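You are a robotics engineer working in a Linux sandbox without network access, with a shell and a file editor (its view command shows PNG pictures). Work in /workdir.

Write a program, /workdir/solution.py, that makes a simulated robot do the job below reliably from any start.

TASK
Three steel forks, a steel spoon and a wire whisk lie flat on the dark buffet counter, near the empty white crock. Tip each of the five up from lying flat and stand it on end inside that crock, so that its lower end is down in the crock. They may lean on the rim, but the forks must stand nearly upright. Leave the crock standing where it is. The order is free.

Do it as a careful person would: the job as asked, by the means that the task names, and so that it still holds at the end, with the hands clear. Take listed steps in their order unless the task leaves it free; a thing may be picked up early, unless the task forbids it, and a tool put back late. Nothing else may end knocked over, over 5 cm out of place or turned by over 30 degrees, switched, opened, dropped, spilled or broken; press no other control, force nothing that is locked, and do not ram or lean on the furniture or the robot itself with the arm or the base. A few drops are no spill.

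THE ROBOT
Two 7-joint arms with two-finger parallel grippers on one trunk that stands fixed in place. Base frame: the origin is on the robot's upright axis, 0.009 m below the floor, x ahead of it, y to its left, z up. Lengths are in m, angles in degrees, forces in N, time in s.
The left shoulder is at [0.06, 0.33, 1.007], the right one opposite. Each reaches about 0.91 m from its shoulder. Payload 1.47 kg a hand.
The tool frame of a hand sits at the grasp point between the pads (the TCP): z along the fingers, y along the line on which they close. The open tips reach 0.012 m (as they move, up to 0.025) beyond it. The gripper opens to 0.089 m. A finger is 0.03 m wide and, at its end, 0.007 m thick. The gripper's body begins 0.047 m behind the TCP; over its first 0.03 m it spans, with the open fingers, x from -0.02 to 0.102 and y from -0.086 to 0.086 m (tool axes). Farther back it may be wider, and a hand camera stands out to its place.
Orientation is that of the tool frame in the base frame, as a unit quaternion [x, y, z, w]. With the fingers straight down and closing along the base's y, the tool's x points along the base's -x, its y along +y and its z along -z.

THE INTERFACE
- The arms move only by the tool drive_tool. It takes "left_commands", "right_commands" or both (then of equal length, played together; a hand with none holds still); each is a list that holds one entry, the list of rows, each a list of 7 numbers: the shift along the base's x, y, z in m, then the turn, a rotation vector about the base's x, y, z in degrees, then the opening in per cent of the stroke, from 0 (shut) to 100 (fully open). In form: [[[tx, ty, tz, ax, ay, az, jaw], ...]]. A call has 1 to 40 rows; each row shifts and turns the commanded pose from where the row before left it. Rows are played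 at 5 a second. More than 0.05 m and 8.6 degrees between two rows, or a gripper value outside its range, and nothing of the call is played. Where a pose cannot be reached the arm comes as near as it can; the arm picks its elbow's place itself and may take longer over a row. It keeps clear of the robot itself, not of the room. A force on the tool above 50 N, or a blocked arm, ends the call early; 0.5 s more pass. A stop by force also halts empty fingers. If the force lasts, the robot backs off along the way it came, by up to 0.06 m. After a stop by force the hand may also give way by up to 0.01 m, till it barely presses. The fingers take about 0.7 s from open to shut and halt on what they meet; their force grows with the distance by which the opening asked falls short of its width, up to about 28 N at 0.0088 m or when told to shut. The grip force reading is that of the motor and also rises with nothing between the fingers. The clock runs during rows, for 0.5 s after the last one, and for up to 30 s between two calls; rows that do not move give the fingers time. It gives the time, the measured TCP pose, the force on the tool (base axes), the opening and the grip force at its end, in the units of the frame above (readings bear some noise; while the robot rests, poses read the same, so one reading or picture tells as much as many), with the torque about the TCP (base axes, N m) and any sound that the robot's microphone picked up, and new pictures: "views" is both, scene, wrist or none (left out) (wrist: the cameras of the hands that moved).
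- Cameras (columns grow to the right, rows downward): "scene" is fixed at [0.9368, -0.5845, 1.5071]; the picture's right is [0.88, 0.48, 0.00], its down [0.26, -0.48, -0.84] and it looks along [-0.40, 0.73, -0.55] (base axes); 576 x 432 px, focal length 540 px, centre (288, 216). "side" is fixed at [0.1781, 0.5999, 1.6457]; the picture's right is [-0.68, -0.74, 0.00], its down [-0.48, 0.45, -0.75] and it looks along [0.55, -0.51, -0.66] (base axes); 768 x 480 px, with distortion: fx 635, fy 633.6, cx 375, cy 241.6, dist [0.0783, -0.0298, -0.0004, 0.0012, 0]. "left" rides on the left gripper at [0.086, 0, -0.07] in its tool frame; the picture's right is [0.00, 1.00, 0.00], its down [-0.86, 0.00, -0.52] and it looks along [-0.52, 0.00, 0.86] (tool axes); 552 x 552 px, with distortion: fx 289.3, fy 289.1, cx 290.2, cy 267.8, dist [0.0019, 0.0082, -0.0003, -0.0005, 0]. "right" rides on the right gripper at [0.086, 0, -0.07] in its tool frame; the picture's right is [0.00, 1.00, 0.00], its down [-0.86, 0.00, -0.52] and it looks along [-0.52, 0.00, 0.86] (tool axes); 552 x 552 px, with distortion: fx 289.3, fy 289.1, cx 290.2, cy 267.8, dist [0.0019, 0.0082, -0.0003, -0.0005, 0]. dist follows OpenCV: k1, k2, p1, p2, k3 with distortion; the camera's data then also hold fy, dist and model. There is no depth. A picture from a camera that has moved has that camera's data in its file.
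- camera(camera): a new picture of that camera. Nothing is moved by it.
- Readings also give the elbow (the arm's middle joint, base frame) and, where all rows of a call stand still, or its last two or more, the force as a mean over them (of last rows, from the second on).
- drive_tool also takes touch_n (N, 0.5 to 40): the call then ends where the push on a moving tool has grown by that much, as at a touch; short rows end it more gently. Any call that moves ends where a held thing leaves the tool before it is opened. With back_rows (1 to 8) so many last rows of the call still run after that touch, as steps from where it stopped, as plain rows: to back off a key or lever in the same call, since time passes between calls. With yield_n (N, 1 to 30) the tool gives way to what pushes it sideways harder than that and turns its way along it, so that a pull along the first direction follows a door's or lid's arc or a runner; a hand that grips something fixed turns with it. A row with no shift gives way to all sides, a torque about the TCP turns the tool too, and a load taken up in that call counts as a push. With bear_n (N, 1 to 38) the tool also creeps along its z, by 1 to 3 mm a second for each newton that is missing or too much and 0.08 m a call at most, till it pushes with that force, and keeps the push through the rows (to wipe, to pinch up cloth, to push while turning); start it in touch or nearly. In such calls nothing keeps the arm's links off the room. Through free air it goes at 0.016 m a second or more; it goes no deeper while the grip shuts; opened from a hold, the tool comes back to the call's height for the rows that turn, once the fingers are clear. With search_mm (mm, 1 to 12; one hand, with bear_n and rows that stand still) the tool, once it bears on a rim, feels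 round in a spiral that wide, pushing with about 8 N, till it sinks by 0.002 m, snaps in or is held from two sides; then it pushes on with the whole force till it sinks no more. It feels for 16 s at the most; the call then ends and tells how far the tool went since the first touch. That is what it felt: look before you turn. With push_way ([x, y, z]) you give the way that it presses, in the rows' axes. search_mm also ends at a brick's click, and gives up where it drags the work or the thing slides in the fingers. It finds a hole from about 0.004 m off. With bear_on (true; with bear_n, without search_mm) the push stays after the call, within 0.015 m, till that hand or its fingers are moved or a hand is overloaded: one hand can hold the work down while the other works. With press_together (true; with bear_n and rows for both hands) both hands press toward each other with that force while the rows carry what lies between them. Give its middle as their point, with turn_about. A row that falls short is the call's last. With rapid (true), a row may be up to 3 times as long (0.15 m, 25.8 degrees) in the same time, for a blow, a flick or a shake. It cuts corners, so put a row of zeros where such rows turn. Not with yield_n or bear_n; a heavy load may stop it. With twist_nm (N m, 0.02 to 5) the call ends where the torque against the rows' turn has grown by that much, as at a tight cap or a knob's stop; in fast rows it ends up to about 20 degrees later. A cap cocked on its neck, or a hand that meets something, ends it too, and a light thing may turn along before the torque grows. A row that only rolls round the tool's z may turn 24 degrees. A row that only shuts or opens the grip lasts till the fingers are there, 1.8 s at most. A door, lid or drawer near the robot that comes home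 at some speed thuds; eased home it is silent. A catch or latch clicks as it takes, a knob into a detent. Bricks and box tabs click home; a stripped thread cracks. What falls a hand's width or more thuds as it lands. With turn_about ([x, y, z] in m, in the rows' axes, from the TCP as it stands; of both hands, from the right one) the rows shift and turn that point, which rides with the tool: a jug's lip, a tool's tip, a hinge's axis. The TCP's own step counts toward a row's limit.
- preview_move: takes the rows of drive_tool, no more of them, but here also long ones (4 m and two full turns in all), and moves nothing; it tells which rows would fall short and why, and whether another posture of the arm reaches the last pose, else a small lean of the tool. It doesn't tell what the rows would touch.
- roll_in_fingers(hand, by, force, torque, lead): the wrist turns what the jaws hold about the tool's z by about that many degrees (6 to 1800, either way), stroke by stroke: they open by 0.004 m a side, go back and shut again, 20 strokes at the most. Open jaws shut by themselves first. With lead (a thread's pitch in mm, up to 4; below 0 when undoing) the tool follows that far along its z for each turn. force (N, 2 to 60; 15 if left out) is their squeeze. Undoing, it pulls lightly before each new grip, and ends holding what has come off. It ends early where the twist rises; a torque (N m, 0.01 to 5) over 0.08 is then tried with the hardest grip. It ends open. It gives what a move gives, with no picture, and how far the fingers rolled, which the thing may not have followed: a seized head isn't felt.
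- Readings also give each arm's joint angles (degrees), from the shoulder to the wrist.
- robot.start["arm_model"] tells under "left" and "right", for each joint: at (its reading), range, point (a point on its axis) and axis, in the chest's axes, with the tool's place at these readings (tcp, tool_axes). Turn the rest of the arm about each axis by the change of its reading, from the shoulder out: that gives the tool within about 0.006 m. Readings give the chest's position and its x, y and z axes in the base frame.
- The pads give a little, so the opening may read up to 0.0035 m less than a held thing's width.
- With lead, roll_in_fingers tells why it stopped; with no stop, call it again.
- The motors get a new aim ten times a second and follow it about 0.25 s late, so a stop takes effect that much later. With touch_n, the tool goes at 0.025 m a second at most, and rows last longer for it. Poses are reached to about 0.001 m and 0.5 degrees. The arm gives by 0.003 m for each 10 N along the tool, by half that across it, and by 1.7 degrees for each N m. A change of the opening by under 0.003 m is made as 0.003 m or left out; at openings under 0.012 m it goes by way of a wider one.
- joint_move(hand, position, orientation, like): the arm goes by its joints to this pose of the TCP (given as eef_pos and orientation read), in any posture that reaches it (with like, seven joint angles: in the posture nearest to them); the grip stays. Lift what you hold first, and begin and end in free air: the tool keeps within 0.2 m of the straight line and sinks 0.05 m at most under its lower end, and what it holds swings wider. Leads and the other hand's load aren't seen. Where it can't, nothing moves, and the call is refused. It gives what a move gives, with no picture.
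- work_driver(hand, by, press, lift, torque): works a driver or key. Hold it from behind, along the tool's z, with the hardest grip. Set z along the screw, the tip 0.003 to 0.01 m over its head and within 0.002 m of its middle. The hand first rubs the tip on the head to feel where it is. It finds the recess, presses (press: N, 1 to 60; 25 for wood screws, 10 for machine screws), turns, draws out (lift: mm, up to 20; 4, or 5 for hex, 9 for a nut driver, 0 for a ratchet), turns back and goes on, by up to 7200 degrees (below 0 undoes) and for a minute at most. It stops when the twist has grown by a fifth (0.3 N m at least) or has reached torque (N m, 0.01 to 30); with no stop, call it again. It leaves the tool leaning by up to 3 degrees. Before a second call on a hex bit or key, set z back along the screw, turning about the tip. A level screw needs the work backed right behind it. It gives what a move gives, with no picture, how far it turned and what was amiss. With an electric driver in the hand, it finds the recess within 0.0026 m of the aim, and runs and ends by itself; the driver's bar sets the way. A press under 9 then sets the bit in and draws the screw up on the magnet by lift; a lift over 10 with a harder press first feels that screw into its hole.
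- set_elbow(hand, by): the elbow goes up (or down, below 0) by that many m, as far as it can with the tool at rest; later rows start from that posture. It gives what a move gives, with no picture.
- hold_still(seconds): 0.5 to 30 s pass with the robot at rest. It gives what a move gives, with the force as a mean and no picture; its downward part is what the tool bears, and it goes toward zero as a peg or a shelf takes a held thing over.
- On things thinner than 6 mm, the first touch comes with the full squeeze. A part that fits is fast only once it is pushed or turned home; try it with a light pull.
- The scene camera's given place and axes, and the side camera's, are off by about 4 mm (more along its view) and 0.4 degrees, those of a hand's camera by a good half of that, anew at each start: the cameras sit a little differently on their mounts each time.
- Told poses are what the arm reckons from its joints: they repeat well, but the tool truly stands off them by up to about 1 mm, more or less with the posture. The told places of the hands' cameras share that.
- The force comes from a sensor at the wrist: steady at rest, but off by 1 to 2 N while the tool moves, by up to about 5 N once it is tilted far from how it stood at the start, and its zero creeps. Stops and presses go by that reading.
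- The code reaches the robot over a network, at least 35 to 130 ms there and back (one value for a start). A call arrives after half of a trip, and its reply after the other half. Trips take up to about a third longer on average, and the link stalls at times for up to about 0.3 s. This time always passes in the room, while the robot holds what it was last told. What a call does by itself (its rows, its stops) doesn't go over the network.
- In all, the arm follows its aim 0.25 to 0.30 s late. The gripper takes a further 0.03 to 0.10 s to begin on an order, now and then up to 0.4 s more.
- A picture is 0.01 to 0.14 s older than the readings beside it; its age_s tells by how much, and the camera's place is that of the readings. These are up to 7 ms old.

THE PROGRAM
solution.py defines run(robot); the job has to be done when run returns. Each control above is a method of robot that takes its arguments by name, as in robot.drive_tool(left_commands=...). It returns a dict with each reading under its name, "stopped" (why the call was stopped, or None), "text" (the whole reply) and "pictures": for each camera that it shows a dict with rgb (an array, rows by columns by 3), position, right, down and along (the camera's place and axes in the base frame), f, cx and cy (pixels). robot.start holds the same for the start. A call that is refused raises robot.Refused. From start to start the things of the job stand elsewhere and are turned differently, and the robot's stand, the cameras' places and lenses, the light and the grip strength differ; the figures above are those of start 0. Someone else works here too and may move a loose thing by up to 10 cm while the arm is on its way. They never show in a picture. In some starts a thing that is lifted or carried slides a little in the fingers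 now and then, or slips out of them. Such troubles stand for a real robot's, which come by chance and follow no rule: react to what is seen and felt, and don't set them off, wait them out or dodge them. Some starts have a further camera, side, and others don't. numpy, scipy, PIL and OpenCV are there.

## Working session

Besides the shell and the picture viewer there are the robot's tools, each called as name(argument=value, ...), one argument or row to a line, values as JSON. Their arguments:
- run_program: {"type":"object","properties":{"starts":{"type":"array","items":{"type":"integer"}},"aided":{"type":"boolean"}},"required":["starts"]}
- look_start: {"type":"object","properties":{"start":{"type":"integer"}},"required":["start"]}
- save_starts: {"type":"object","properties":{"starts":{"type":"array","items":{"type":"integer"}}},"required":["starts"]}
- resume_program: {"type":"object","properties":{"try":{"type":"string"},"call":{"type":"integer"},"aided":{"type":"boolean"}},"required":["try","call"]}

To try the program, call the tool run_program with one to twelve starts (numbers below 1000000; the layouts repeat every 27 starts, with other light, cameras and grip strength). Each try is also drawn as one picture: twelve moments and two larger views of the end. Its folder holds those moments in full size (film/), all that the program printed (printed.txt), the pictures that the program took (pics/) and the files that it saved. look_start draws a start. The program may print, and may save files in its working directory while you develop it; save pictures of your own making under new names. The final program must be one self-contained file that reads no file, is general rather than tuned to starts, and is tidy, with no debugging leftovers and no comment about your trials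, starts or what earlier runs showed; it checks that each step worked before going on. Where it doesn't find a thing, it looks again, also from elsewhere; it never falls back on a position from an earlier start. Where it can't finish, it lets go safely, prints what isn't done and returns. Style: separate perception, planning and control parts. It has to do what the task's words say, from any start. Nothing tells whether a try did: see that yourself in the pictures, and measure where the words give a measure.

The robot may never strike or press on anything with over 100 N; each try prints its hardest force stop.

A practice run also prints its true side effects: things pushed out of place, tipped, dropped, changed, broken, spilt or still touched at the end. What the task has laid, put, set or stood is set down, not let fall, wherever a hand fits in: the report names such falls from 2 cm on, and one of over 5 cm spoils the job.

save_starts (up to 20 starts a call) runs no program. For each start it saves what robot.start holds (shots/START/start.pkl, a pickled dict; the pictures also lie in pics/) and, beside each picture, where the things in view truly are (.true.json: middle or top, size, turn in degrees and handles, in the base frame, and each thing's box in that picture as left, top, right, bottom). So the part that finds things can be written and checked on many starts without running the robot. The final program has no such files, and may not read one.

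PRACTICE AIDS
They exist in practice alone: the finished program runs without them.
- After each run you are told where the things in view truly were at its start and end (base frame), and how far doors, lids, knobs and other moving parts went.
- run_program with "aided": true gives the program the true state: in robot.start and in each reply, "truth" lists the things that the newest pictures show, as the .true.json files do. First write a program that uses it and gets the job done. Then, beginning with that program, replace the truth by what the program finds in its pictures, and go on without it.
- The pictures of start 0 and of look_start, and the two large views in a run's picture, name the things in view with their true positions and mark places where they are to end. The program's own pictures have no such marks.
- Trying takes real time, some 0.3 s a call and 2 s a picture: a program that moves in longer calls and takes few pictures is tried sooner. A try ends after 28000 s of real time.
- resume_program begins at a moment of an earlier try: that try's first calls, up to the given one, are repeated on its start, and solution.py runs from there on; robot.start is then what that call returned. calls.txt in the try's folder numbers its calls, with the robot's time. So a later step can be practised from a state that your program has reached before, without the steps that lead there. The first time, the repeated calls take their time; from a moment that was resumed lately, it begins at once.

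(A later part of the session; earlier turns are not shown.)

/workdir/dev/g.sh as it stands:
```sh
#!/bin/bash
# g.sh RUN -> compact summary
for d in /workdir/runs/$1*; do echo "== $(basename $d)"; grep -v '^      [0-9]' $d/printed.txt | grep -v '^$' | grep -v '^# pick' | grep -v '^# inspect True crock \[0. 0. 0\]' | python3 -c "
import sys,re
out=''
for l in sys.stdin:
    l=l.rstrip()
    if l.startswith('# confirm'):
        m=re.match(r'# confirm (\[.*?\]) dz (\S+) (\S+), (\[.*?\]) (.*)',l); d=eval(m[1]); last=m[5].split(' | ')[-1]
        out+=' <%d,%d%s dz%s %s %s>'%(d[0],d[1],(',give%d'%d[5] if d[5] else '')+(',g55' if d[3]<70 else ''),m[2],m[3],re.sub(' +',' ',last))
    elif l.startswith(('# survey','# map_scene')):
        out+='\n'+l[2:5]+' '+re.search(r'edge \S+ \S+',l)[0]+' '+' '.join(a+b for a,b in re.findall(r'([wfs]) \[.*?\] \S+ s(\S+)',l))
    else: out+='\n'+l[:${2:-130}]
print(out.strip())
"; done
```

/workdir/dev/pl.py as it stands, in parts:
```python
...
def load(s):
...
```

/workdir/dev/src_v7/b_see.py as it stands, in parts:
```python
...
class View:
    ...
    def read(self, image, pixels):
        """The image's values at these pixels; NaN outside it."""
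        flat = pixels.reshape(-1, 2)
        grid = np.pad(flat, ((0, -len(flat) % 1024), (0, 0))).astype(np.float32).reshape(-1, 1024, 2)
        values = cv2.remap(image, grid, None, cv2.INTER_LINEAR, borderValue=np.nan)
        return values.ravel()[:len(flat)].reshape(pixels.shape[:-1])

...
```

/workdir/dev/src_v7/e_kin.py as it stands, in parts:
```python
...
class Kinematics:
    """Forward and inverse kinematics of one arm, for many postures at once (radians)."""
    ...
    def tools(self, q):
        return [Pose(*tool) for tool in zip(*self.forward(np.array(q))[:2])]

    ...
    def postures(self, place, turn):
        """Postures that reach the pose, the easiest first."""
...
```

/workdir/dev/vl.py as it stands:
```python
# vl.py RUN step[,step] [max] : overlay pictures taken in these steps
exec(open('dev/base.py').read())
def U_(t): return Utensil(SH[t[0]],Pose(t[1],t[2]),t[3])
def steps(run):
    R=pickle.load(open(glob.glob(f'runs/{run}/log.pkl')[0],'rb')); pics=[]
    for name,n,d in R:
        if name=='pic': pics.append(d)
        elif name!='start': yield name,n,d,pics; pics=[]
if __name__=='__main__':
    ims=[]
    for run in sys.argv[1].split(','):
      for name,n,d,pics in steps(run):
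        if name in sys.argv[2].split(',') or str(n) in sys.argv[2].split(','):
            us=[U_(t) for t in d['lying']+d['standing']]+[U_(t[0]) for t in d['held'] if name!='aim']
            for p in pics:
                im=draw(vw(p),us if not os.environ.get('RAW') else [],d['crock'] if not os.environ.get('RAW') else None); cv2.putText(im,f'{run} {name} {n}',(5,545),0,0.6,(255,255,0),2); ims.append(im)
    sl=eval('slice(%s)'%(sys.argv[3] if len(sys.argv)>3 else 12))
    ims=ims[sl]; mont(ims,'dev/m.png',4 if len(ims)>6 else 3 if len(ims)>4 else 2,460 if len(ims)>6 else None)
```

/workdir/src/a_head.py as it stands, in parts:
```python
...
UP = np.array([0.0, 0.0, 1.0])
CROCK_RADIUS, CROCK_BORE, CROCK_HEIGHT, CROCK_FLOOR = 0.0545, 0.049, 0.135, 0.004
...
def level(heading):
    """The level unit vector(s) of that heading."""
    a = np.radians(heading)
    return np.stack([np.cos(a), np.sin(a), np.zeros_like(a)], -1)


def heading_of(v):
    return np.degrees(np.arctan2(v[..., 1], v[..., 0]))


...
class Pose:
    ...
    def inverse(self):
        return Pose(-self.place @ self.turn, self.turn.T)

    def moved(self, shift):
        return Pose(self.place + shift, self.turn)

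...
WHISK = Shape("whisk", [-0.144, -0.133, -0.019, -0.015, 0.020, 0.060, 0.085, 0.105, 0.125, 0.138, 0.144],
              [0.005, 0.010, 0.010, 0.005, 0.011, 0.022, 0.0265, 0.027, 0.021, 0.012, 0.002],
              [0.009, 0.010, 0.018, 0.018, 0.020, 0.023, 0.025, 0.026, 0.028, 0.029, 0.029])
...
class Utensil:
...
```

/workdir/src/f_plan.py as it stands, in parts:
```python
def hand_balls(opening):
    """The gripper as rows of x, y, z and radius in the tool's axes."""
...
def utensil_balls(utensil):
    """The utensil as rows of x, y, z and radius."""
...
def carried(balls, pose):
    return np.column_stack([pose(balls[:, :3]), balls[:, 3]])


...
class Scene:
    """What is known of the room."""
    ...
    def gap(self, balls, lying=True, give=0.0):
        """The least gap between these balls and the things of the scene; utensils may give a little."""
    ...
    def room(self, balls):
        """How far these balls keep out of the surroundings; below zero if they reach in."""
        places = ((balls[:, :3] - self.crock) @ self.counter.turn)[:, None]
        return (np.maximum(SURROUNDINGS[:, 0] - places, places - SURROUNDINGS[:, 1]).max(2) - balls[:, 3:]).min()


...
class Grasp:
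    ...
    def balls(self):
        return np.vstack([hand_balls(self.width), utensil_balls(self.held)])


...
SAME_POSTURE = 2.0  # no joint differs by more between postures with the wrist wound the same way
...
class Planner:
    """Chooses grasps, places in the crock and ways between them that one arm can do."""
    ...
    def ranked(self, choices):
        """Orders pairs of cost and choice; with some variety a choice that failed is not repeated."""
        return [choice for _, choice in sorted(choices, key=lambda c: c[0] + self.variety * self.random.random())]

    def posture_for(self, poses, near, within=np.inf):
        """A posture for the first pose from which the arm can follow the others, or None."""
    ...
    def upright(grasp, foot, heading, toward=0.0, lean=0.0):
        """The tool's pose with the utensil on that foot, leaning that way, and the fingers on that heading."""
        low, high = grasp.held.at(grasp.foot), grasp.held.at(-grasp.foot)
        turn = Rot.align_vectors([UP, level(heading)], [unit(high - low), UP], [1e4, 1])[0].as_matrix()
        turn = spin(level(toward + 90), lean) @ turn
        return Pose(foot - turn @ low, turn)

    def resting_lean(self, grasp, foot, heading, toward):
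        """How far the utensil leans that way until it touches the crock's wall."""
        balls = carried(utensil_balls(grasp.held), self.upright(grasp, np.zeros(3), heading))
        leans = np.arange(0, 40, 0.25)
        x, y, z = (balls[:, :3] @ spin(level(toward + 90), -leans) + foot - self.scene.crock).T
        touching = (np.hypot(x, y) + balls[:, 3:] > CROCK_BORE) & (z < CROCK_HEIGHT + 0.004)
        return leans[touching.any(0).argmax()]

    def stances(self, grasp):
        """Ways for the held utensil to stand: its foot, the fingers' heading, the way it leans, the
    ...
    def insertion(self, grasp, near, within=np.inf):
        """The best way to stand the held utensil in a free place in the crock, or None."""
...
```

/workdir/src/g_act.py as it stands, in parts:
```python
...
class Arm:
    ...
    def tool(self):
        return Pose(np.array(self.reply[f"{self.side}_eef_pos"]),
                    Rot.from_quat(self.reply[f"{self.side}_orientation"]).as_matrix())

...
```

run_program(
  starts=[1080,1107,1061,1062,1063,1064,1065,1066,1067,1068],
)

```text
start 1080: the program ran to its end; ended at 435 s after 220 calls; force stops 0; side effects: none; picture: runs/047_start1080/film.png
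truly, at the start (base frame, m): fork middle [0.743, -0.01, 0.866], turned -2.0 degrees; fork middle [0.702, 0.076, 0.866], turned -3.0 degrees; fork middle [0.706, 0.146, 0.866], turned -3.0 degrees; spoon middle [0.725, -0.112, 0.866], turned 20.0 degrees; cutlery crock middle [0.882, 0.067, 0.927], turned -3.0 degrees; whisk middle [0.762, 0.3, 0.886], turned -149.0 degrees
truly, at the end (base frame, m): fork middle [0.842, 0.076, 0.948], turned -22.0 degrees; fork middle [0.865, 0.101, 0.948], turned -40.0 degrees; fork middle [0.854, 0.039, 0.948], turned 12.0 degrees; spoon middle [0.901, 0.033, 0.947], turned 131.0 degrees; cutlery crock middle [0.882, 0.066, 0.927], turned -4.0 degrees; whisk middle [0.914, 0.094, 1.008], turned 32.0 degrees; serving tongs middle [0.639, -0.365, 0.902], turned -89.0 degrees; bread loaf middle [0.743, -0.288, 0.923], turned -90.0 degrees; bread loaf middle [0.733, -0.464, 0.923], turned -90.0 degrees; bread board middle [0.688, -0.374, 0.873], turned -89.0 degrees; butter portion middle [0.956, -0.587, 1.206], turned -94.0 degrees
truly, parts that move: milk jug lid turns from 0 (shut) to 85 (open) degrees: -0 at the start, -0 to -0 on the way, -0 at the end; cereal-side toaster cancel button slides from 0 (shut) to 2 (open) mm: -0 at the start, -0 to -0 on the way, -0 at the end; cereal-side toaster browning dial turns from 0 (shut) to 250 (open) degrees: 100 at the start, 100 to 100 on the way, 100 at the end; granola dispenser knob turns from 0 (shut) to 360 (open) degrees: -0 at the start, -0 to -0 on the way, -0 at the end; oat rings dispenser knob turns from 0 (shut) to 360 (open) degrees: -0 at the start, -0 to -0 on the way, -0 at the end; cereal cabinet drawer slides from 0 (shut) to 400 (open) mm: 0 at the start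, 0 to 0 on the way, 0 at the end; corn flakes dispenser knob turns from 0 (shut) to 360 (open) degrees: -0 at the start, -0 to -0 on the way, -0 at the end; cereal-side toaster lever slides from 0 (shut) to 76 (open) mm: -0 at the start, -0 to -0 on the way, -0 at the end

start 1107: the program ran to its end; ended at 435 s after 221 calls; force stops 0; side effects: none; picture: runs/047_start1107/film.png
truly, at the start (base frame, m): fork middle [0.743, -0.01, 0.866], turned -2.0 degrees; fork middle [0.702, 0.076, 0.866], turned -3.0 degrees; fork middle [0.706, 0.146, 0.866], turned -3.0 degrees; spoon middle [0.725, -0.112, 0.866], turned 20.0 degrees; cutlery crock middle [0.882, 0.067, 0.927], turned -3.0 degrees; whisk middle [0.762, 0.3, 0.886], turned -149.0 degrees
truly, at the end (base frame, m): fork middle [0.842, 0.081, 0.949], turned -18.0 degrees; fork middle [0.865, 0.105, 0.949], turned -48.0 degrees; fork middle [0.851, 0.042, 0.948], turned 4.0 degrees; spoon middle [0.904, 0.037, 0.947], turned 132.0 degrees; cutlery crock middle [0.882, 0.067, 0.927], turned -3.0 degrees; whisk middle [0.912, 0.096, 1.008], turned 32.0 degrees; serving tongs middle [0.639, -0.365, 0.902], turned -89.0 degrees; bread loaf middle [0.743, -0.288, 0.923], turned -90.0 degrees; bread loaf middle [0.733, -0.464, 0.923], turned -90.0 degrees; bread board middle [0.688, -0.374, 0.873], turned -89.0 degrees
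truly, parts that move: milk jug lid turns from 0 (shut) to 85 (open) degrees: -0 at the start, -0 to -0 on the way, -0 at the end; chafing dish heat dial turns from 0 (shut) to 120 (open) degrees: 0 at the start, 0 to 0 on the way, 0 at the end; cereal-side toaster cancel button slides from 0 (shut) to 2 (open) mm: -0 at the start, -0 to -0 on the way, -0 at the end; cereal-side toaster browning dial turns from 0 (shut) to 250 (open) degrees: 100 at the start, 100 to 100 on the way, 100 at the end; granola dispenser knob turns from 0 (shut) to 360 (open) degrees: -0 at the start, -0 to -0 on the way, -0 at the end; oat rings dispenser knob turns from 0 (shut) to 360 (open) degrees: -0 at the start, -0 to -0 on the way, -0 at the end; cereal cabinet drawer slides from 0 (shut) to 400 (open) mm: 0 at the start, 0 to 0 on the way, 0 at the end; corn flakes dispenser knob turns from 0 (shut) to 360 (open) degrees: -0 at the start, -0 to -0 on the way, -0 at the end

start 1061: the program ran to its end; ended at 715 s after 364 calls; force stops 0; side effects: none; picture: runs/047_start1061/film.png
truly, at the start (base frame, m): fork middle [0.532, -0.383, 0.859], turned 125.0 degrees; crock top [0.701, -0.444, 0.858], turned -47.0 degrees; fork middle [0.577, -0.313, 0.859], turned -47.0 degrees; fork middle [0.718, -0.312, 0.859], turned -44.0 degrees; spoon middle [0.517, -0.505, 0.859], turned -44.0 degrees; cutlery crock middle [0.701, -0.444, 0.92], turned -47.0 degrees; whisk middle [0.79, -0.217, 0.879], turned -73.0 degrees; bread loaf middle [0.355, -0.605, 0.916], turned -134.0 degrees; serving tongs middle [0.227, -0.589, 0.895], turned -133.0 degrees
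truly, at the end (base frame, m): fork middle [0.688, -0.403, 0.942], turned -63.0 degrees; fork middle [0.673, -0.47, 0.94], turned 16.0 degrees; fork middle [0.663, -0.428, 0.941], turned -24.0 degrees; spoon middle [0.725, -0.472, 0.939], turned 123.0 degrees; cutlery crock middle [0.701, -0.444, 0.92], turned -47.0 degrees; whisk middle [0.735, -0.416, 1.001], turned 26.0 degrees; apple middle [1.001, 0.134, 1.073], turned -72.0 degrees
truly, parts that move: chafing dish lid turns from 0 (shut) to 68 (open) degrees: -0 at the start, -0 to -0 on the way, -0 at the end; chafing dish heat dial turns from 0 (shut) to 120 (open) degrees: 0 at the start, 0 to 0 on the way, 0 at the end; milk jug lid turns from 0 (shut) to 85 (open) degrees: -0 at the start, -0 to -0 on the way, -0 at the end; cereal-side toaster cancel button slides from 0 (shut) to 2 (open) mm: -0 at the start, -0 to -0 on the way, -0 at the end; cereal-side toaster browning dial turns from 0 (shut) to 250 (open) degrees: 100 at the start, 100 to 100 on the way, 100 at the end; granola dispenser knob turns from 0 (shut) to 360 (open) degrees: -0 at the start, -0 to -0 on the way, -0 at the end; oat rings dispenser knob turns from 0 (shut) to 360 (open) degrees: -0 at the start, -0 to -0 on the way, -0 at the end; cereal cabinet drawer slides from 0 (shut) to 400 (open) mm: 0 at the start, 0 to 0 on the way, 0 at the end

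start 1062: the program ran to its end; ended at 534 s after 282 calls; force stops 0; side effects: none; picture: runs/047_start1062/film.png
truly, at the start (base frame, m): fork middle [0.623, 0.153, 0.849], turned 18.0 degrees; fork middle [0.618, 0.242, 0.849], turned 6.0 degrees; fork middle [0.611, 0.312, 0.849], turned 6.0 degrees; spoon middle [0.697, 0.038, 0.849], turned 4.0 degrees; cutlery crock middle [0.798, 0.261, 0.91], turned 6.0 degrees; whisk middle [0.651, 0.417, 0.869], turned 6.0 degrees; serving tongs middle [0.624, -0.204, 0.885], turned -80.0 degrees
truly, at the end (base frame, m): fork middle [0.761, 0.266, 0.93], turned -15.0 degrees; fork middle [0.775, 0.229, 0.931], turned 38.0 degrees; fork middle [0.781, 0.297, 0.931], turned -65.0 degrees; spoon middle [0.824, 0.232, 0.93], turned 133.0 degrees; cutlery crock middle [0.797, 0.26, 0.91], turned 7.0 degrees; whisk middle [0.824, 0.292, 0.992], turned 26.0 degrees; serving tongs middle [0.624, -0.204, 0.885], turned -80.0 degrees; bread loaf middle [0.732, -0.287, 0.906], turned -81.0 degrees; butter portion middle [0.971, -0.374, 1.189], turned -85.0 degrees; bread loaf middle [0.715, -0.112, 0.906], turned -81.0 degrees; bread board middle [0.674, -0.204, 0.856], turned -80.0 degrees; peanut butter portion middle [0.98, -0.435, 1.19], turned -83.0 degrees
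truly, parts that move: milk jug lid turns from 0 (shut) to 85 (open) degrees: -0 at the start, -0 to -0 on the way, -0 at the end; cereal-side toaster cancel button slides from 0 (shut) to 2 (open) mm: -0 at the start, -0 to -0 on the way, -0 at the end; cereal-side toaster browning dial turns from 0 (shut) to 250 (open) degrees: 100 at the start, 100 to 100 on the way, 100 at the end; granola dispenser knob turns from 0 (shut) to 360 (open) degrees: -0 at the start, -0 to -0 on the way, -0 at the end; oat rings dispenser knob turns from 0 (shut) to 360 (open) degrees: -0 at the start, -0 to -0 on the way, -0 at the end; cereal cabinet drawer slides from 0 (shut) to 400 (open) mm: 0 at the start, 0 to 0 on the way, 0 at the end; corn flakes dispenser knob turns from 0 (shut) to 360 (open) degrees: -0 at the start, -0 to -0 on the way, -0 at the end; cereal-side toaster lever slides from 0 (shut) to 76 (open) mm: -0 at the start, -0 to -0 on the way, -0 at the end

start 1063: the program ran to its end; ended at 435 s after 225 calls; force stops 0; side effects: none; picture: runs/047_start1063/film.png
truly, at the start (base frame, m): fork middle [0.605, 0.049, 0.853], turned -17.0 degrees; fork middle [0.612, 0.137, 0.853], turned -4.0 degrees; fork middle [0.667, 0.231, 0.853], turned 178.0 degrees; spoon middle [0.642, -0.049, 0.853], turned 153.0 degrees; cutlery crock middle [0.777, 0.078, 0.914], turned -90.0 degrees; whisk middle [0.674, 0.345, 0.873], turned -166.0 degrees
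truly, at the end (base frame, m): fork middle [0.765, 0.118, 0.936], turned -69.0 degrees; fork middle [0.746, 0.05, 0.936], turned 32.0 degrees; fork middle [0.737, 0.092, 0.936], turned -18.0 degrees; spoon middle [0.795, 0.045, 0.934], turned 118.0 degrees; cutlery crock middle [0.777, 0.078, 0.914], turned -90.0 degrees; whisk middle [0.814, 0.09, 0.997], turned 12.0 degrees; serving tongs middle [0.542, -0.304, 0.889], turned -90.0 degrees; bread loaf middle [0.635, -0.404, 0.91], turned -91.0 degrees; bread loaf middle [0.647, -0.228, 0.91], turned -91.0 degrees; bread board middle [0.591, -0.313, 0.86], turned -90.0 degrees
truly, parts that move: milk jug lid turns from 0 (shut) to 85 (open) degrees: -0 at the start, -0 to -0 on the way, -0 at the end; cereal-side toaster cancel button slides from 0 (shut) to 2 (open) mm: -0 at the start, -0 to -0 on the way, -0 at the end; cereal-side toaster browning dial turns from 0 (shut) to 250 (open) degrees: 100 at the start, 100 to 100 on the way, 100 at the end; granola dispenser knob turns from 0 (shut) to 360 (open) degrees: -0 at the start, -0 to -0 on the way, -0 at the end; oat rings dispenser knob turns from 0 (shut) to 360 (open) degrees: -0 at the start, -0 to -0 on the way, -0 at the end; cereal cabinet drawer slides from 0 (shut) to 400 (open) mm: 0 at the start, 0 to 0 on the way, 0 at the end; corn flakes dispenser knob turns from 0 (shut) to 360 (open) degrees: -0 at the start, -0 to -0 on the way, -0 at the end; cereal-side toaster lever slides from 0 (shut) to 76 (open) mm: -0 at the start, -0 to -0 on the way, -0 at the end

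start 1064: the program ran to its end; ended at 472 s after 247 calls; force stops 0; side effects: none; picture: runs/047_start1064/film.png
truly, at the start (base frame, m): fork middle [0.673, 0.209, 0.859], turned -175.0 degrees; fork middle [0.603, 0.283, 0.859], turned 5.0 degrees; fork middle [0.597, 0.352, 0.859], turned 5.0 degrees; spoon middle [0.706, 0.103, 0.859], turned -6.0 degrees; cutlery crock middle [0.782, 0.297, 0.92], turned 5.0 degrees; whisk middle [0.632, 0.487, 0.879], turned -25.0 degrees; cream cheese portion middle [0.609, -0.499, 0.887], turned -177.0 degrees; cream cheese portion middle [0.598, -0.46, 0.867], turned -130.0 degrees; cream cheese portion middle [0.59, -0.52, 0.867], turned -109.0 degrees; cream cheese portion middle [0.661, -0.464, 0.887], turned 84.0 degrees; cream cheese portion middle [0.665, -0.527, 0.887], turned 57.0 degrees; steel buffet bowl middle [0.645, -0.497, 0.88], turned -107.0 degrees; cream cheese portion middle [0.645, -0.497, 0.867], turned -80.0 degrees; cream cheese portion middle [0.653, -0.437, 0.867], turned 147.0 degrees; cream cheese portion middle [0.638, -0.556, 0.867], turned 112.0 degrees; cream cheese portion middle [0.701, -0.473, 0.867], turned 94.0 degrees
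truly, at the end (base frame, m): fork middle [0.762, 0.331, 0.942], turned -55.0 degrees; fork middle [0.763, 0.259, 0.942], turned 47.0 degrees; fork middle [0.741, 0.293, 0.941], turned -17.0 degrees; spoon middle [0.812, 0.266, 0.941], turned 136.0 degrees; cutlery crock middle [0.782, 0.296, 0.92], turned 6.0 degrees; whisk middle [0.808, 0.329, 1.002], turned 36.0 degrees; bread loaf middle [0.706, -0.249, 0.917], turned -82.0 degrees; serving tongs middle [0.599, -0.163, 0.896], turned -81.0 degrees; bread loaf middle [0.692, -0.073, 0.917], turned -82.0 degrees; bread board middle [0.649, -0.165, 0.867], turned -81.0 degrees; cereal-side toaster browning dial middle [0.815, -0.092, 0.891], turned to 100.0 degrees (shut 0.0, open 250.0)
truly, parts that move: cereal-side toaster browning dial turns from 0 (shut) to 250 (open) degrees: 100 at the start, 100 to 100 on the way, 100 at the end; milk jug lid turns from 0 (shut) to 85 (open) degrees: -0 at the start, -0 to -0 on the way, -0 at the end; cereal-side toaster cancel button slides from 0 (shut) to 2 (open) mm: -0 at the start, -0 to -0 on the way, -0 at the end; oat rings dispenser knob turns from 0 (shut) to 360 (open) degrees: -0 at the start, -0 to -0 on the way, -0 at the end; granola dispenser knob turns from 0 (shut) to 360 (open) degrees: -0 at the start, -0 to -0 on the way, -0 at the end; cereal cabinet drawer slides from 0 (shut) to 400 (open) mm: 0 at the start, 0 to 0 on the way, 0 at the end; corn flakes dispenser knob turns from 0 (shut) to 360 (open) degrees: -0 at the start, -0 to -0 on the way, -0 at the end; cereal-side toaster lever slides from 0 (shut) to 76 (open) mm: -0 at the start, -0 to -0 on the way, -0 at the end

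start 1065: the program ran to its end; ended at 471 s after 242 calls; force stops 0; side effects: none; picture: runs/047_start1065/film.png
truly, at the start (base frame, m): fork middle [0.639, 0.063, 0.859], turned 175.0 degrees; fork middle [0.649, 0.137, 0.859], turned -3.0 degrees; fork middle [0.652, 0.207, 0.859], turned -3.0 degrees; spoon middle [0.732, 0.007, 0.859], turned -5.0 degrees; cutlery crock middle [0.828, 0.129, 0.92], turned -3.0 degrees; whisk middle [0.715, 0.343, 0.879], turned 37.0 degrees; serving tongs middle [0.589, -0.305, 0.895], turned -89.0 degrees
truly, at the end (base frame, m): fork middle [0.788, 0.141, 0.942], turned -17.0 degrees; fork middle [0.796, 0.103, 0.941], turned 34.0 degrees; fork middle [0.815, 0.168, 0.941], turned -67.0 degrees; spoon middle [0.849, 0.098, 0.939], turned 112.0 degrees; cutlery crock middle [0.828, 0.129, 0.92], turned -3.0 degrees; whisk middle [0.862, 0.154, 1.001], turned 15.0 degrees; serving tongs middle [0.589, -0.305, 0.895], turned -89.0 degrees; bread loaf middle [0.684, -0.403, 0.916], turned -90.0 degrees; bread loaf middle [0.692, -0.227, 0.916], turned -90.0 degrees; butter portion middle [0.907, -0.525, 1.199], turned -93.0 degrees; bread board middle [0.638, -0.313, 0.866], turned -89.0 degrees
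truly, parts that move: milk jug lid turns from 0 (shut) to 85 (open) degrees: -0 at the start, -0 to -0 on the way, -0 at the end; cereal cabinet drawer slides from 0 (shut) to 400 (open) mm: 75.9 at the start, 75.9 to 75.9 on the way, 75.9 at the end; cereal-side toaster cancel button slides from 0 (shut) to 2 (open) mm: -0 at the start, -0 to -0 on the way, -0 at the end; cereal-side toaster browning dial turns from 0 (shut) to 250 (open) degrees: 100 at the start, 100 to 100 on the way, 100 at the end; granola dispenser knob turns from 0 (shut) to 360 (open) degrees: -0 at the start, -0 to -0 on the way, -0 at the end; oat rings dispenser knob turns from 0 (shut) to 360 (open) degrees: -0 at the start, -0 to -0 on the way, -0 at the end; corn flakes dispenser knob turns from 0 (shut) to 360 (open) degrees: -0 at the start, -0 to -0 on the way, -0 at the end; cereal-side toaster lever slides from 0 (shut) to 76 (open) mm: -0 at the start, -0 to -0 on the way, -0 at the end

start 1066: the program ran to its end; ended at 443 s after 226 calls; force stops 0; side effects: none; picture: runs/047_start1066/film.png
truly, at the start (base frame, m): fork middle [0.657, 0.102, 0.847], turned -3.0 degrees; fork middle [0.661, 0.172, 0.847], turned -3.0 degrees; fork middle [0.688, 0.244, 0.847], turned -177.0 degrees; spoon middle [0.712, 0.001, 0.847], turned 127.0 degrees; cutlery crock middle [0.841, 0.161, 0.908], turned -3.0 degrees; whisk middle [0.71, 0.368, 0.866], turned -28.0 degrees; serving tongs middle [0.595, -0.269, 0.883], turned -89.0 degrees
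truly, at the end (base frame, m): fork middle [0.823, 0.2, 0.93], turned -62.0 degrees; fork middle [0.811, 0.131, 0.93], turned 39.0 degrees; fork middle [0.799, 0.169, 0.93], turned -17.0 degrees; spoon middle [0.86, 0.13, 0.927], turned 127.0 degrees; cutlery crock middle [0.841, 0.161, 0.908], turned -3.0 degrees; whisk middle [0.872, 0.188, 0.989], turned 22.0 degrees; serving tongs middle [0.595, -0.269, 0.883], turned -89.0 degrees; bread loaf middle [0.689, -0.368, 0.904], turned -90.0 degrees; bread loaf middle [0.7, -0.193, 0.904], turned -90.0 degrees; bread board middle [0.644, -0.278, 0.854], turned -89.0 degrees
truly, parts that move: milk jug lid turns from 0 (shut) to 85 (open) degrees: -0 at the start, -0 to -0 on the way, -0 at the end; cereal-side toaster cancel button slides from 0 (shut) to 2 (open) mm: -0 at the start, -0 to -0 on the way, -0 at the end; cereal-side toaster browning dial turns from 0 (shut) to 250 (open) degrees: 100 at the start, 100 to 100 on the way, 100 at the end; oat rings dispenser knob turns from 0 (shut) to 360 (open) degrees: -0 at the start, -0 to -0 on the way, -0 at the end; granola dispenser knob turns from 0 (shut) to 360 (open) degrees: -0 at the start, -0 to -0 on the way, -0 at the end; corn flakes dispenser knob turns from 0 (shut) to 360 (open) degrees: -0 at the start, -0 to -0 on the way, -0 at the end; cereal cabinet drawer slides from 0 (shut) to 400 (open) mm: 0 at the start, 0 to 0 on the way, 0 at the end; cereal-side toaster lever slides from 0 (shut) to 76 (open) mm: -0 at the start, -0 to -0 on the way, -0 at the end

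start 1067: the program ran to its end; ended at 556 s after 274 calls; force stops 0; side effects: none; picture: runs/047_start1067/film.png
truly, at the start (base frame, m): fork middle [0.549, -0.459, 0.856], turned -50.0 degrees; fork middle [0.58, -0.333, 0.855], turned -51.0 degrees; fork middle [0.635, -0.289, 0.855], turned -51.0 degrees; spoon middle [0.432, -0.46, 0.856], turned -24.0 degrees; cutlery crock middle [0.693, -0.474, 0.916], turned -51.0 degrees; whisk middle [0.801, -0.262, 0.875], turned -24.0 degrees
truly, at the end (base frame, m): fork middle [0.679, -0.436, 0.938], turned -71.0 degrees; fork middle [0.651, -0.466, 0.938], turned -22.0 degrees; fork middle [0.665, -0.493, 0.939], turned 8.0 degrees; spoon middle [0.716, -0.507, 0.937], turned 132.0 degrees; cutlery crock middle [0.693, -0.474, 0.916], turned -51.0 degrees; whisk middle [0.729, -0.444, 0.996], turned 40.0 degrees; apple middle [1.037, 0.08, 1.07], turned -77.0 degrees
truly, parts that move: milk jug lid turns from 0 (shut) to 85 (open) degrees: -0 at the start, -0 to -0 on the way, -0 at the end; cereal-side toaster cancel button slides from 0 (shut) to 2 (open) mm: -0 at the start, -0 to -0 on the way, -0 at the end; cereal-side toaster browning dial turns from 0 (shut) to 250 (open) degrees: 100 at the start, 100 to 100 on the way, 100 at the end; granola dispenser knob turns from 0 (shut) to 360 (open) degrees: -0 at the start, -0 to -0 on the way, -0 at the end; oat rings dispenser knob turns from 0 (shut) to 360 (open) degrees: -0 at the start, -0 to -0 on the way, -0 at the end; cereal cabinet drawer slides from 0 (shut) to 400 (open) mm: 0 at the start, 0 to 0 on the way, 0 at the end; cereal-side toaster lever slides from 0 (shut) to 76 (open) mm: -0 at the start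, -0 to -0 on the way, -0 at the end; corn flakes dispenser knob turns from 0 (shut) to 360 (open) degrees: -0 at the start, -0 to -0 on the way, -0 at the end

start 1068: the program ran to its end; ended at 456 s after 237 calls; force stops 0; side effects: none; picture: runs/047_start1068/film.png
truly, at the start (base frame, m): fork middle [0.649, 0.203, 0.863], turned 12.0 degrees; fork middle [0.576, 0.29, 0.863], turned 6.0 degrees; fork middle [0.569, 0.36, 0.863], turned 6.0 degrees; spoon middle [0.59, 0.131, 0.863], turned 6.0 degrees; cutlery crock middle [0.755, 0.309, 0.924], turned 6.0 degrees; whisk middle [0.623, 0.518, 0.883], turned 32.0 degrees; serving tongs middle [0.582, -0.156, 0.9], turned -80.0 degrees
truly, at the end (base frame, m): fork middle [0.734, 0.346, 0.946], turned -52.0 degrees; fork middle [0.732, 0.276, 0.945], turned 46.0 degrees; fork middle [0.714, 0.31, 0.946], turned -18.0 degrees; spoon middle [0.783, 0.283, 0.944], turned 131.0 degrees; cutlery crock middle [0.755, 0.309, 0.924], turned 6.0 degrees; whisk middle [0.793, 0.333, 1.005], turned 61.0 degrees; butter portion middle [0.929, -0.326, 1.203], turned -85.0 degrees; bread loaf middle [0.69, -0.239, 0.921], turned -81.0 degrees; serving tongs middle [0.582, -0.156, 0.9], turned -80.0 degrees; bread loaf middle [0.672, -0.064, 0.921], turned -81.0 degrees; peanut butter portion middle [0.938, -0.387, 1.204], turned -83.0 degrees; bread board middle [0.632, -0.156, 0.871], turned -80.0 degrees; butter portion middle [0.991, -0.322, 1.203], turned -87.0 degrees; cream cheese portion middle [0.942, -0.446, 1.206], turned -85.0 degrees; butter portion middle [0.954, -0.323, 1.053], turned -87.0 degrees; peanut butter portion middle [0.997, -0.381, 1.204], turned -82.0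 degrees
truly, parts that move: cereal-side toaster browning dial turns from 0 (shut) to 250 (open) degrees: 100 at the start, 100 to 100 on the way, 100 at the end; milk jug lid turns from 0 (shut) to 85 (open) degrees: -0 at the start, -0 to -0 on the way, -0 at the end; cereal-side toaster cancel button slides from 0 (shut) to 2 (open) mm: -0 at the start, -0 to -0 on the way, -0 at the end; oat rings dispenser knob turns from 0 (shut) to 360 (open) degrees: -0 at the start, -0 to -0 on the way, -0 at the end; granola dispenser knob turns from 0 (shut) to 360 (open) degrees: -0 at the start, -0 to -0 on the way, -0 at the end; corn flakes dispenser knob turns from 0 (shut) to 360 (open) degrees: -0 at the start, -0 to -0 on the way, -0 at the end; cereal cabinet drawer slides from 0 (shut) to 400 (open) mm: 0 at the start, 0 to 0 on the way, 0 at the end; cereal-side toaster lever slides from 0 (shut) to 76 (open) mm: -0 at the start, -0 to -0 on the way, -0 at the end
```

```bash
cd /workdir && dev/g.sh 047
```

```text
== 047_start1061
sur edge 0.248 -47 w0.67 s0.86 f0.83 f0.80 f0.74
Looking again: the spoon did not come up with the fingers
sur edge 0.248 -47 w0.68 s0.86 f0.82 f0.79 f0.74
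Looking again: the spoon is no longer where it was
sur edge 0.248 -47 w0.67 f0.81 f0.81 f0.80 s0.78 <-45,-40 dz-0 0.91 s>
# inspect False crock [0. 0. 0] score 0.55 shift [3. 0. 2] turn [0. 3. 2] err
Looking again: no free place was found in the crock
sur edge 0.248 -47 w0.69 f0.82 f0.78 f0.72
# inspect False crock [0. 0. 0] score 0.56 shift [3. 3. 2] turn [0. 3. 1] err
Looking again: no free place was found in the crock
sur edge 0.248 -47 w0.66 f0.81 f0.81 f0.79
# inspect False crock [0. 0. 0] score 0.71 shift [-2.  2.  4] turn [-0.  2.  1] err <45,-30 dz-3 0.58 w> <125,-50 dz1 0.69 f>
Looking again: stopped in row 11 (right hand): the held thing left the tool; the commanded pose is now the measured one
sur edge 0.248 -47 f0.78 f0.74 <-180,-10 dz3 0.7 f> <-121,20 dz3 0.92 f>
All five stand in the crock
== 047_start1062
sur edge 0.25 5 w0.83 s0.90 f0.86 f0.85 f0.80 <-45,-40 dz-1 0.92 s> <45,0 dz2 0.63 w>
Looking again: stopped in row 1 (left hand): the held thing left the tool; the commanded pose is now the measured one
sur edge 0.25 5 f0.89 f0.84 f0.80 <125,-50 dz-5 0.9 f> <-180,0 dz-6 0.83 f>
Looking again: stopped in row 18 (left hand): the held thing left the tool; the commanded pose is now the measured one
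sur edge 0.25 5 f0.91 <-125,50 dz-5 0.77 f>
All five stand in the crock
== 047_start1063
sur edge 0.237 -4 w0.67 f0.85 f0.82 f0.82 s0.78 <-45,-40 dz-1 0.92 s> <44,40 dz-5 0.51 w> <125,-50 dz-1 0.86 f> <-180,0 dz-1 0.89 f> <-125,50 dz1 0.81 f>
All five stand in the crock
== 047_start1064
sur edge 0.25 5 w0.75 s0.91 f0.89 f0.86 f0.81
Looking again: the spoon did not come up with the fingers
sur edge 0.25 5 w0.73 f0.89 s0.86 f0.86 f0.81 <-45,-40 dz-5 0.91 s>
# inspect False crock [0. 0. 0] score 0.63 shift [ 2.  0. -1] turn [-0. -5.  1] err <45,0 dz-9 0.58 w> <125,-50 dz-4 0.77 f> <-180,-10 dz-6 0.91 f> <-125,50 dz-3 0.94 f>
All five stand in the crock
== 047_start1065
sur edge 0.25 -3 w0.73 s0.88 f0.83 f0.82 f0.77 <-45,-40 dz-0 0.89 s>
Looking again: the whisk is no longer where it was
sur edge 0.25 -3 w0.67 f0.83 f0.83 f0.77
# inspect False crock [0. 0. 0] score 0.76 shift [ 4.  4. -6] turn [-0. -3.  2] err
# inspect False crock [0. 0. 0] score 0.90 shift [ 11.   2. -12] turn [ 0. -2.  3] err <45,-50 dz4 0.61 w> <125,-50 dz-1 0.78 f> <-180,0 dz0 0.88 f> <-125,50 dz-2 0.82 f>
All five stand in the crock
== 047_start1066
sur edge 0.25 -4 w0.83 f0.86 s0.83 f0.82 f0.77 <-45,-40 dz0 0.92 s>
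# inspect False crock [0. 0. 0] score 0.69 shift [-2.  1. -0] turn [ 0. -3.  0] err <45,0 dz-2 0.64 w> <125,-50 dz1 0.89 f> <-180,0 dz1 0.92 f> <-125,50 dz1 0.85 f>
All five stand in the crock
== 047_start1067
sur edge 0.25 -52 w0.79 f0.86 f0.84 s0.82 f0.80 <-45,-40 dz-2 0.91 s> <45,-50 dz-3 0.59 w> <125,-50 dz-3 0.85 f>
Looking again: stopped in row 27 (right hand): the held thing left the tool; the commanded pose is now the measured one
sur edge 0.25 -52 f0.80 f0.73E <-180,-10 dz-0 0.84 f>
# slide fork st -0.02 by [-0.059  0.012  0.   ]
sur edge 0.25 -52 f0.84O <-139,20 dz-2 0.97 f>
All five stand in the crock
== 047_start1068
sur edge 0.248 6 w0.67 s0.84 f0.82 f0.81 f0.75 <-45,-40 dz-1 0.91 s>
Looking again: the whisk is no longer where it was
sur edge 0.248 6 w0.68 f0.82 f0.81 f0.75
# inspect False crock [0. 0. 0] score 0.68 shift [ 1.  1. -2] turn [-0. -4.  0] err <45,0 dz-3 0.65 w> <125,-50 dz-1 0.78 f> <-180,-10 dz-4 0.85 f> <-125,50 dz-3 0.78 f>
All five stand in the crock
== 047_start1080
sur edge 0.248 -3 w0.75 f0.88 f0.85 s0.85 f0.82 <-45,-20 dz-3 0.89 s>
# inspect False crock [0. 0. 0] score 0.44 shift [-2. -0. -1] turn [  0. -15.  -2] err <45,0 dz-1 0.61 w> <-180,0 dz-3 0.9 f> <-121,20 dz-3 0.82 f> <136,-20 dz-3 0.79 f>
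All five stand in the crock
== 047_start1107
sur edge 0.247 -3 w0.73 f0.85 s0.84 f0.84 f0.79 <-45,-20 dz-2 0.91 s>
# inspect False crock [0. 0. 0] score 0.47 shift [-3.  1. -2] turn [  0. -13.  -1] err <45,0 dz-7 0.58 w> <-180,0 dz-1 0.91 f> <-121,20 dz-2 0.75 f> <137,-30 dz-1 0.8 f>
All five stand in the crock
```

View /workdir/runs/047_start1067/film.png

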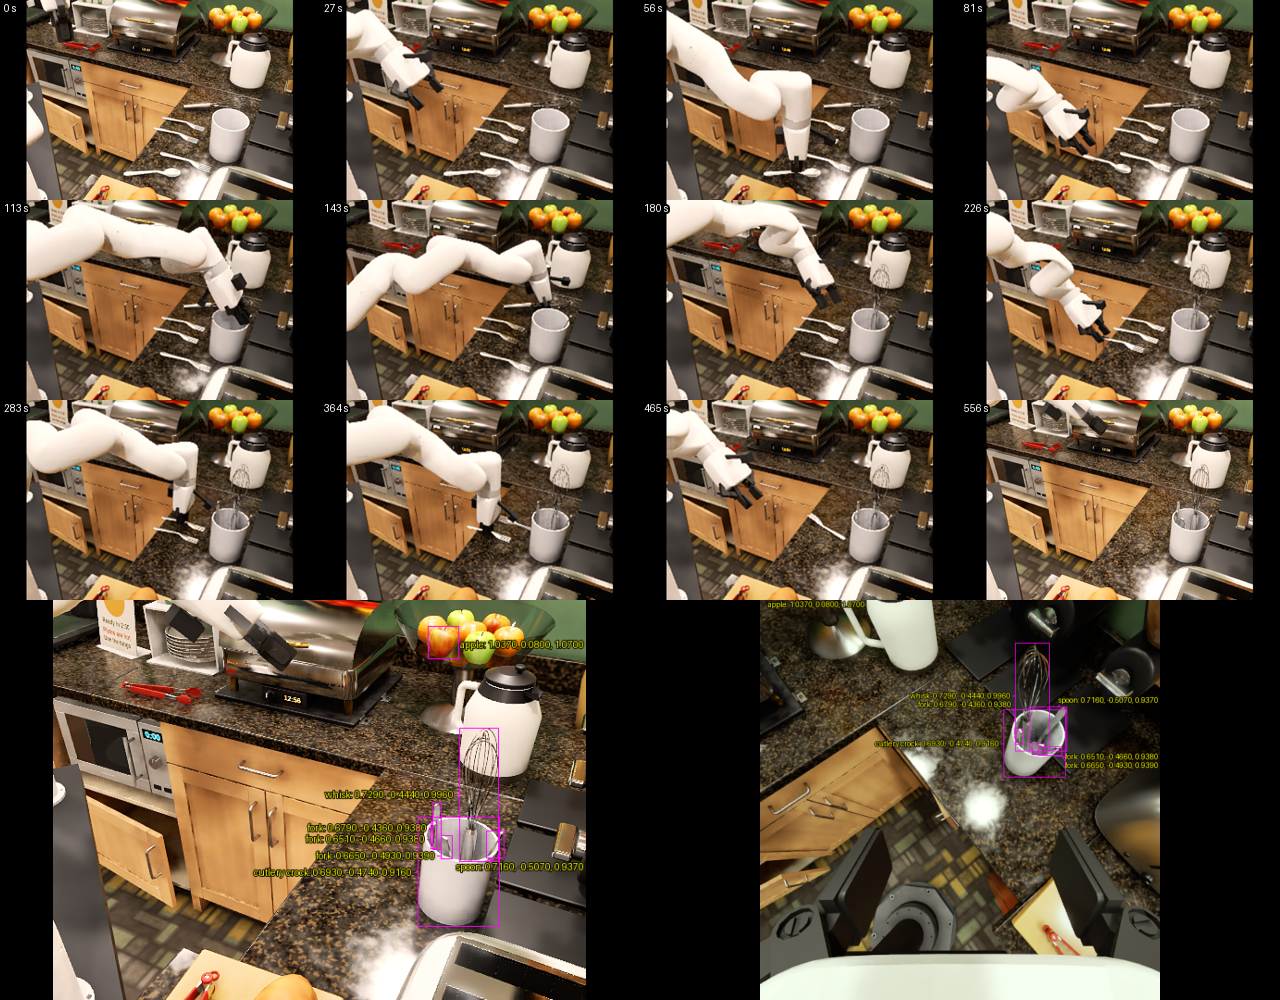

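```bash
cd /workdir && for r in 1061 1064; do grep -B6 -A1 'did not come up' runs/047_start$r/printed.txt | cut -c1-230; done; grep -B4 -A3 'no free place' runs/047_start1061/printed.txt | cut -c1-200; grep '^# pick w' runs/047_start1061/printed.txt
```

```text
      28 drive r {'views': 'wrist'} t 53.8 [0.5129, -0.4938, 0.9105] F [-0.2, 0.1, -0.1] w 0.0307 q [-29, -4, 11, 138, -16, 29, 39]  
      29 drive r {'touch_n': 3} t 56.1 [0.5131, -0.4953, 0.8904] F [-0.3, 0.2, -0.1] w 0.0307 q [-30, -1, 11, 138, -19, 27, 42]  
      30 drive r {'touch_n': 1.5} t 59.0 [0.5132, -0.495, 0.8807] F [-0.1, -0.1, 0.4] w 0.0307 q [-30, 0, 11, 138, -21, 25, 43]  stopped in row 12 (right hand): the force on the tool changed by as much as was asked; the
      31 drive r {'bear_n': 2} t 61.4 [0.5135, -0.4951, 0.8809] F [-0.3, 0.3, 2.3] w 0.0111 q [-30, 0, 11, 138, -20, 25, 43]  
      32 drive r {} t 62.6 [0.5129, -0.4952, 0.8839] F [-0.4, 0.0, -0.6] w 0.0111 q [-30, 0, 11, 138, -20, 25, 42]  
      33 drive r {} t 63.8 [0.5139, -0.4949, 0.9096] F [-0.5, 0.2, -0.1] w 0.0 q [-29, -3, 11, 137, -16, 30, 39]  stopped in row 4 (right hand): the held thing left the tool; the commanded pose is now the
Looking again: the spoon did not come up with the fingers
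      34 drive r {} t 65.7 [0.5142, -0.4949, 0.91] F [-0.4, 0.0, -0.2] w 0.0888 q [-29, -3, 11, 137, -16, 30, 39]  
      41 drive l {'touch_n': 5} t 74.0 [0.5167, 0.1253, 0.9012] F [-0.2, -0.8, -0.2] w 0.0364 q [42, -1, -16, 140, -88, 21, 111]  
      42 drive l {'views': 'wrist'} t 74.8 [0.5165, 0.1253, 0.9009] F [-0.1, -0.8, -0.1] w 0.0364 q [42, -1, -16, 140, -88, 21, 111]  
      43 drive l {'touch_n': 3} t 76.7 [0.5168, 0.1234, 0.8715] F [-0.1, -0.8, 0.0] w 0.0364 q [42, 4, -15, 139, -96, 21, 120]  
      44 drive l {} t 78.3 [0.5167, 0.1234, 0.8717] F [0.0, -0.6, 0.1] w 0.0167 q [42, 4, -15, 139, -96, 21, 120]  
      45 drive l {} t 79.6 [0.5166, 0.1235, 0.8757] F [-0.1, -0.8, -0.4] w 0.0167 q [42, 3, -15, 139, -95, 21, 119]  
      46 drive l {} t 80.9 [0.5162, 0.1236, 0.9013] F [-0.1, -0.8, -0.1] w 0.0 q [42, -1, -15, 140, -88, 22, 111]  stopped in row 4 (left hand): the held thing left the tool; the commanded pose is now the 
Looking again: the spoon did not come up with the fingers
      47 drive l {} t 82.8 [0.5162, 0.1236, 0.9014] F [-0.1, -0.6, -0.1] w 0.0887 q [42, -1, -15, 140, -88, 22, 111]  
      120 drive r {} t 239.0 [0.8035, -0.2488, 0.914] F [-0.2, 0.1, -1.0] w 0.0411 q [19, 60, -19, 40, -2, 71, 85]  
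      121 drive r {'touch_n': 2.5} t 241.3 [0.8035, -0.249, 0.8837] F [0.2, -0.1, -0.9] w 0.0411 q [20, 60, -20, 46, -2, 65, 87]  
      122 drive r {} t 242.9 [0.8035, -0.2488, 0.8838] F [0.0, -0.3, -0.3] w 0.0622 q [20, 60, -20, 46, -2, 65, 87]  
      123 drive r {} t 244.5 [0.8027, -0.2492, 0.943] F [0.1, -0.1, -0.2] w 0.0622 q [18, 61, -19, 34, -2, 76, 85]  
Looking again: no free place was found in the crock
      124 drive r {} t 245.9 [0.8027, -0.2492, 0.9431] F [0.1, 0.0, 0.0] w 0.0888 q [18, 61, -19, 34, -2, 76, 85]  
      125 joint r {} t 248.2 [0.671, -0.0861, 1.043] F [0.1, 0.0, 0.2] w 0.0888 q [40, 18, -12, 94, -38, 48, 81]  
      126 joint r {} t 249.3 [0.6734, -0.0345, 1.0736] F [-0.3, 0.0, 0.0] w 0.0888 q [40, 17, -9, 94, -43, 41, 68]  
--
      152 drive r {} t 299.1 [0.8038, -0.2502, 0.9124] F [0.0, 0.3, -1.3] w 0.0407 q [11, 59, 3, 40, -22, 72, 91]  
      153 drive r {'touch_n': 2.5} t 301.4 [0.8035, -0.2491, 0.8833] F [0.4, 0.1, -0.3] w 0.0403 q [11, 58, 2, 46, -23, 66, 93]  
      154 drive r {} t 302.8 [0.8035, -0.249, 0.8834] F [0.2, 0.2, 0.2] w 0.0611 q [11, 59, 2, 45, -23, 68, 93]  
      155 drive r {} t 304.2 [0.8035, -0.2489, 0.943] F [-0.1, 0.0, -0.5] w 0.0611 q [12, 61, 2, 32, -21, 77, 89]  
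Looking again: no free place was found in the crock
      156 joint r {} t 306.3 [0.6854, -0.2759, 1.0572] F [0.1, 0.0, 0.0] w 0.0611 q [8, 13, 1, 95, -19, 52, 67]  
      157 joint r {} t 308.2 [0.5083, -0.3167, 1.2235] F [0.3, 0.1, -0.1] w 0.0611 q [7, -31, -2, 121, -9, 52, 20]  
      158 joint r {} t 309.4 [0.45, -0.33, 1.277] F [0.3, 0.2, 0.4] w 0.0611 q [6, -43, -3, 122, -5, 56, 4]  
# pick w [0.793, -0.213, 0.853] -73 s0.67 aim - st 0.040 w 0.0411 
# pick w [0.794, -0.214, 0.853] -73 s0.69 aim - st 0.040 w 0.0414 
# pick w [0.792, -0.215, 0.853] -72 s0.66 aim - st 0.040 w 0.0403 
```

```bash
cd /workdir && export OMP_NUM_THREADS=1 OPENBLAS_NUM_THREADS=1 && cat > dev/t23.py <<'E'
import sys
a=sys.argv[1:]; sys.argv=['x']
exec(open('dev/vl.py').read().split("if __name__")[0])
R=pickle.load(open(f'runs/{a[0]}/log.pkl','rb')); st=R[0][2]
for n,c,d in R:
    if n!='inspect' or d['held'][0][0][0]!='whisk': continue
    K=sorted([Kinematics(st,s) for s in('left','right')],key=lambda k:np.linalg.norm(k.shoulder-d['crock']))[0]
    scene=Scene(Pose(*d['counter']),d['crock'],[U_(t) for t in d['lying']],[U_(t) for t in d['standing']],np.array([[0,0,5,0.01]]))
    P=Planner(K,scene); tool=K.tools([d['q']])[0]; u=U_(d['held'][0][0])
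    g=Grasp(tool,Utensil(WHISK,tool.inverse()@u.pose),d['held'][0][1],0.062)
    print(c,np.round(np.degrees(d['q'])),'axis in tool',np.round(g.held.pose.turn[:,0],2),'outward',round(P.outward),round(heading_of(scene.counter.turn[:,0])),[p and round(p.cost,1) for p in (P.insertion(g,d['q'],SAME_POSTURE),P.insertion(g,d['q']))])
    out=[]
    for cost, foot, heading, toward, guided, give in P.ranked(P.stances(g)):
        if give or guided>0.6: continue
        lean=P.resting_lean(g,foot,heading,toward)
        way_over=[P.upright(g,foot,heading,toward,s*guided*lean) for s in (0.3,0.65,1)]
        back=way_over[-1].moved(-0.06*way_over[-1].turn[:,2]); way_out=[back,back.moved(0.04*UP-0.04*level(P.outward))]
        def cl(b,ps): s=np.vstack([carried(b,p) for p in ps]); return [round(1e3*scene.gap(s,False)),round(1e3*scene.room(s))]
        way_in=[P.upright(g,foot+(CROCK_HEIGHT+0.01)*UP,heading,P.outward,0),P.upright(g,foot+0.06*UP,heading),way_over[0].moved(0.012*UP),way_over[0]]
        out.append(f"{toward-P.outward:.0f} {heading-P.outward:.0f} {cl(utensil_balls(g.held),way_over)} {cl(hand_balls(g.width+g.slack),way_over[-1:]+way_out)} {cl(g.balls(),way_in)} {len(K.postures(way_in[0].place,way_in[0].turn))} {[int(P.posture_for((way_in+way_over[-1:]+way_out)[:k],d['q']) is not None) for k in (1,4,5,6,7)]}")
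        if len(out)>10: break
    print('\n'.join(out)); break
E
python3 dev/t23.py 047_start1061
```

```text
116 [ 66.  49. -81. 100. -79.  45. 129.] axis in tool [ 0.92 -0.03  0.4 ] outward -10 -47 [None, None]
45 0 [10, 92] [-15, 22] [-12, 31] 0 [0, 0, 0, 0, 0]
45 -10 [10, 92] [-11, 48] [-10, 69] 0 [0, 0, 0, 0, 0]
45 10 [10, 92] [-19, 1] [-15, 27] 0 [0, 0, 0, 0, 0]
45 -20 [10, 92] [-8, 75] [-9, 94] 0 [0, 0, 0, 0, 0]
45 20 [10, 92] [-23, -32] [-17, 10] 0 [0, 0, 0, 0, 0]
45 -30 [10, 92] [-7, 92] [-8, 94] 2 [0, 0, 0, 0, 0]
45 30 [9, 92] [-23, -40] [-19, -11] 2 [0, 0, 0, 0, 0]
65 0 [10, 103] [-8, 13] [-9, 31] 0 [0, 0, 0, 0, 0]
45 -40 [10, 92] [-6, 103] [-7, 94] 1 [0, 0, 0, 0, 0]
45 40 [10, 92] [-23, -39] [-20, -24] 2 [0, 0, 0, 0, 0]
65 -10 [10, 103] [-7, 47] [-8, 69] 0 [0, 0, 0, 0, 0]
```

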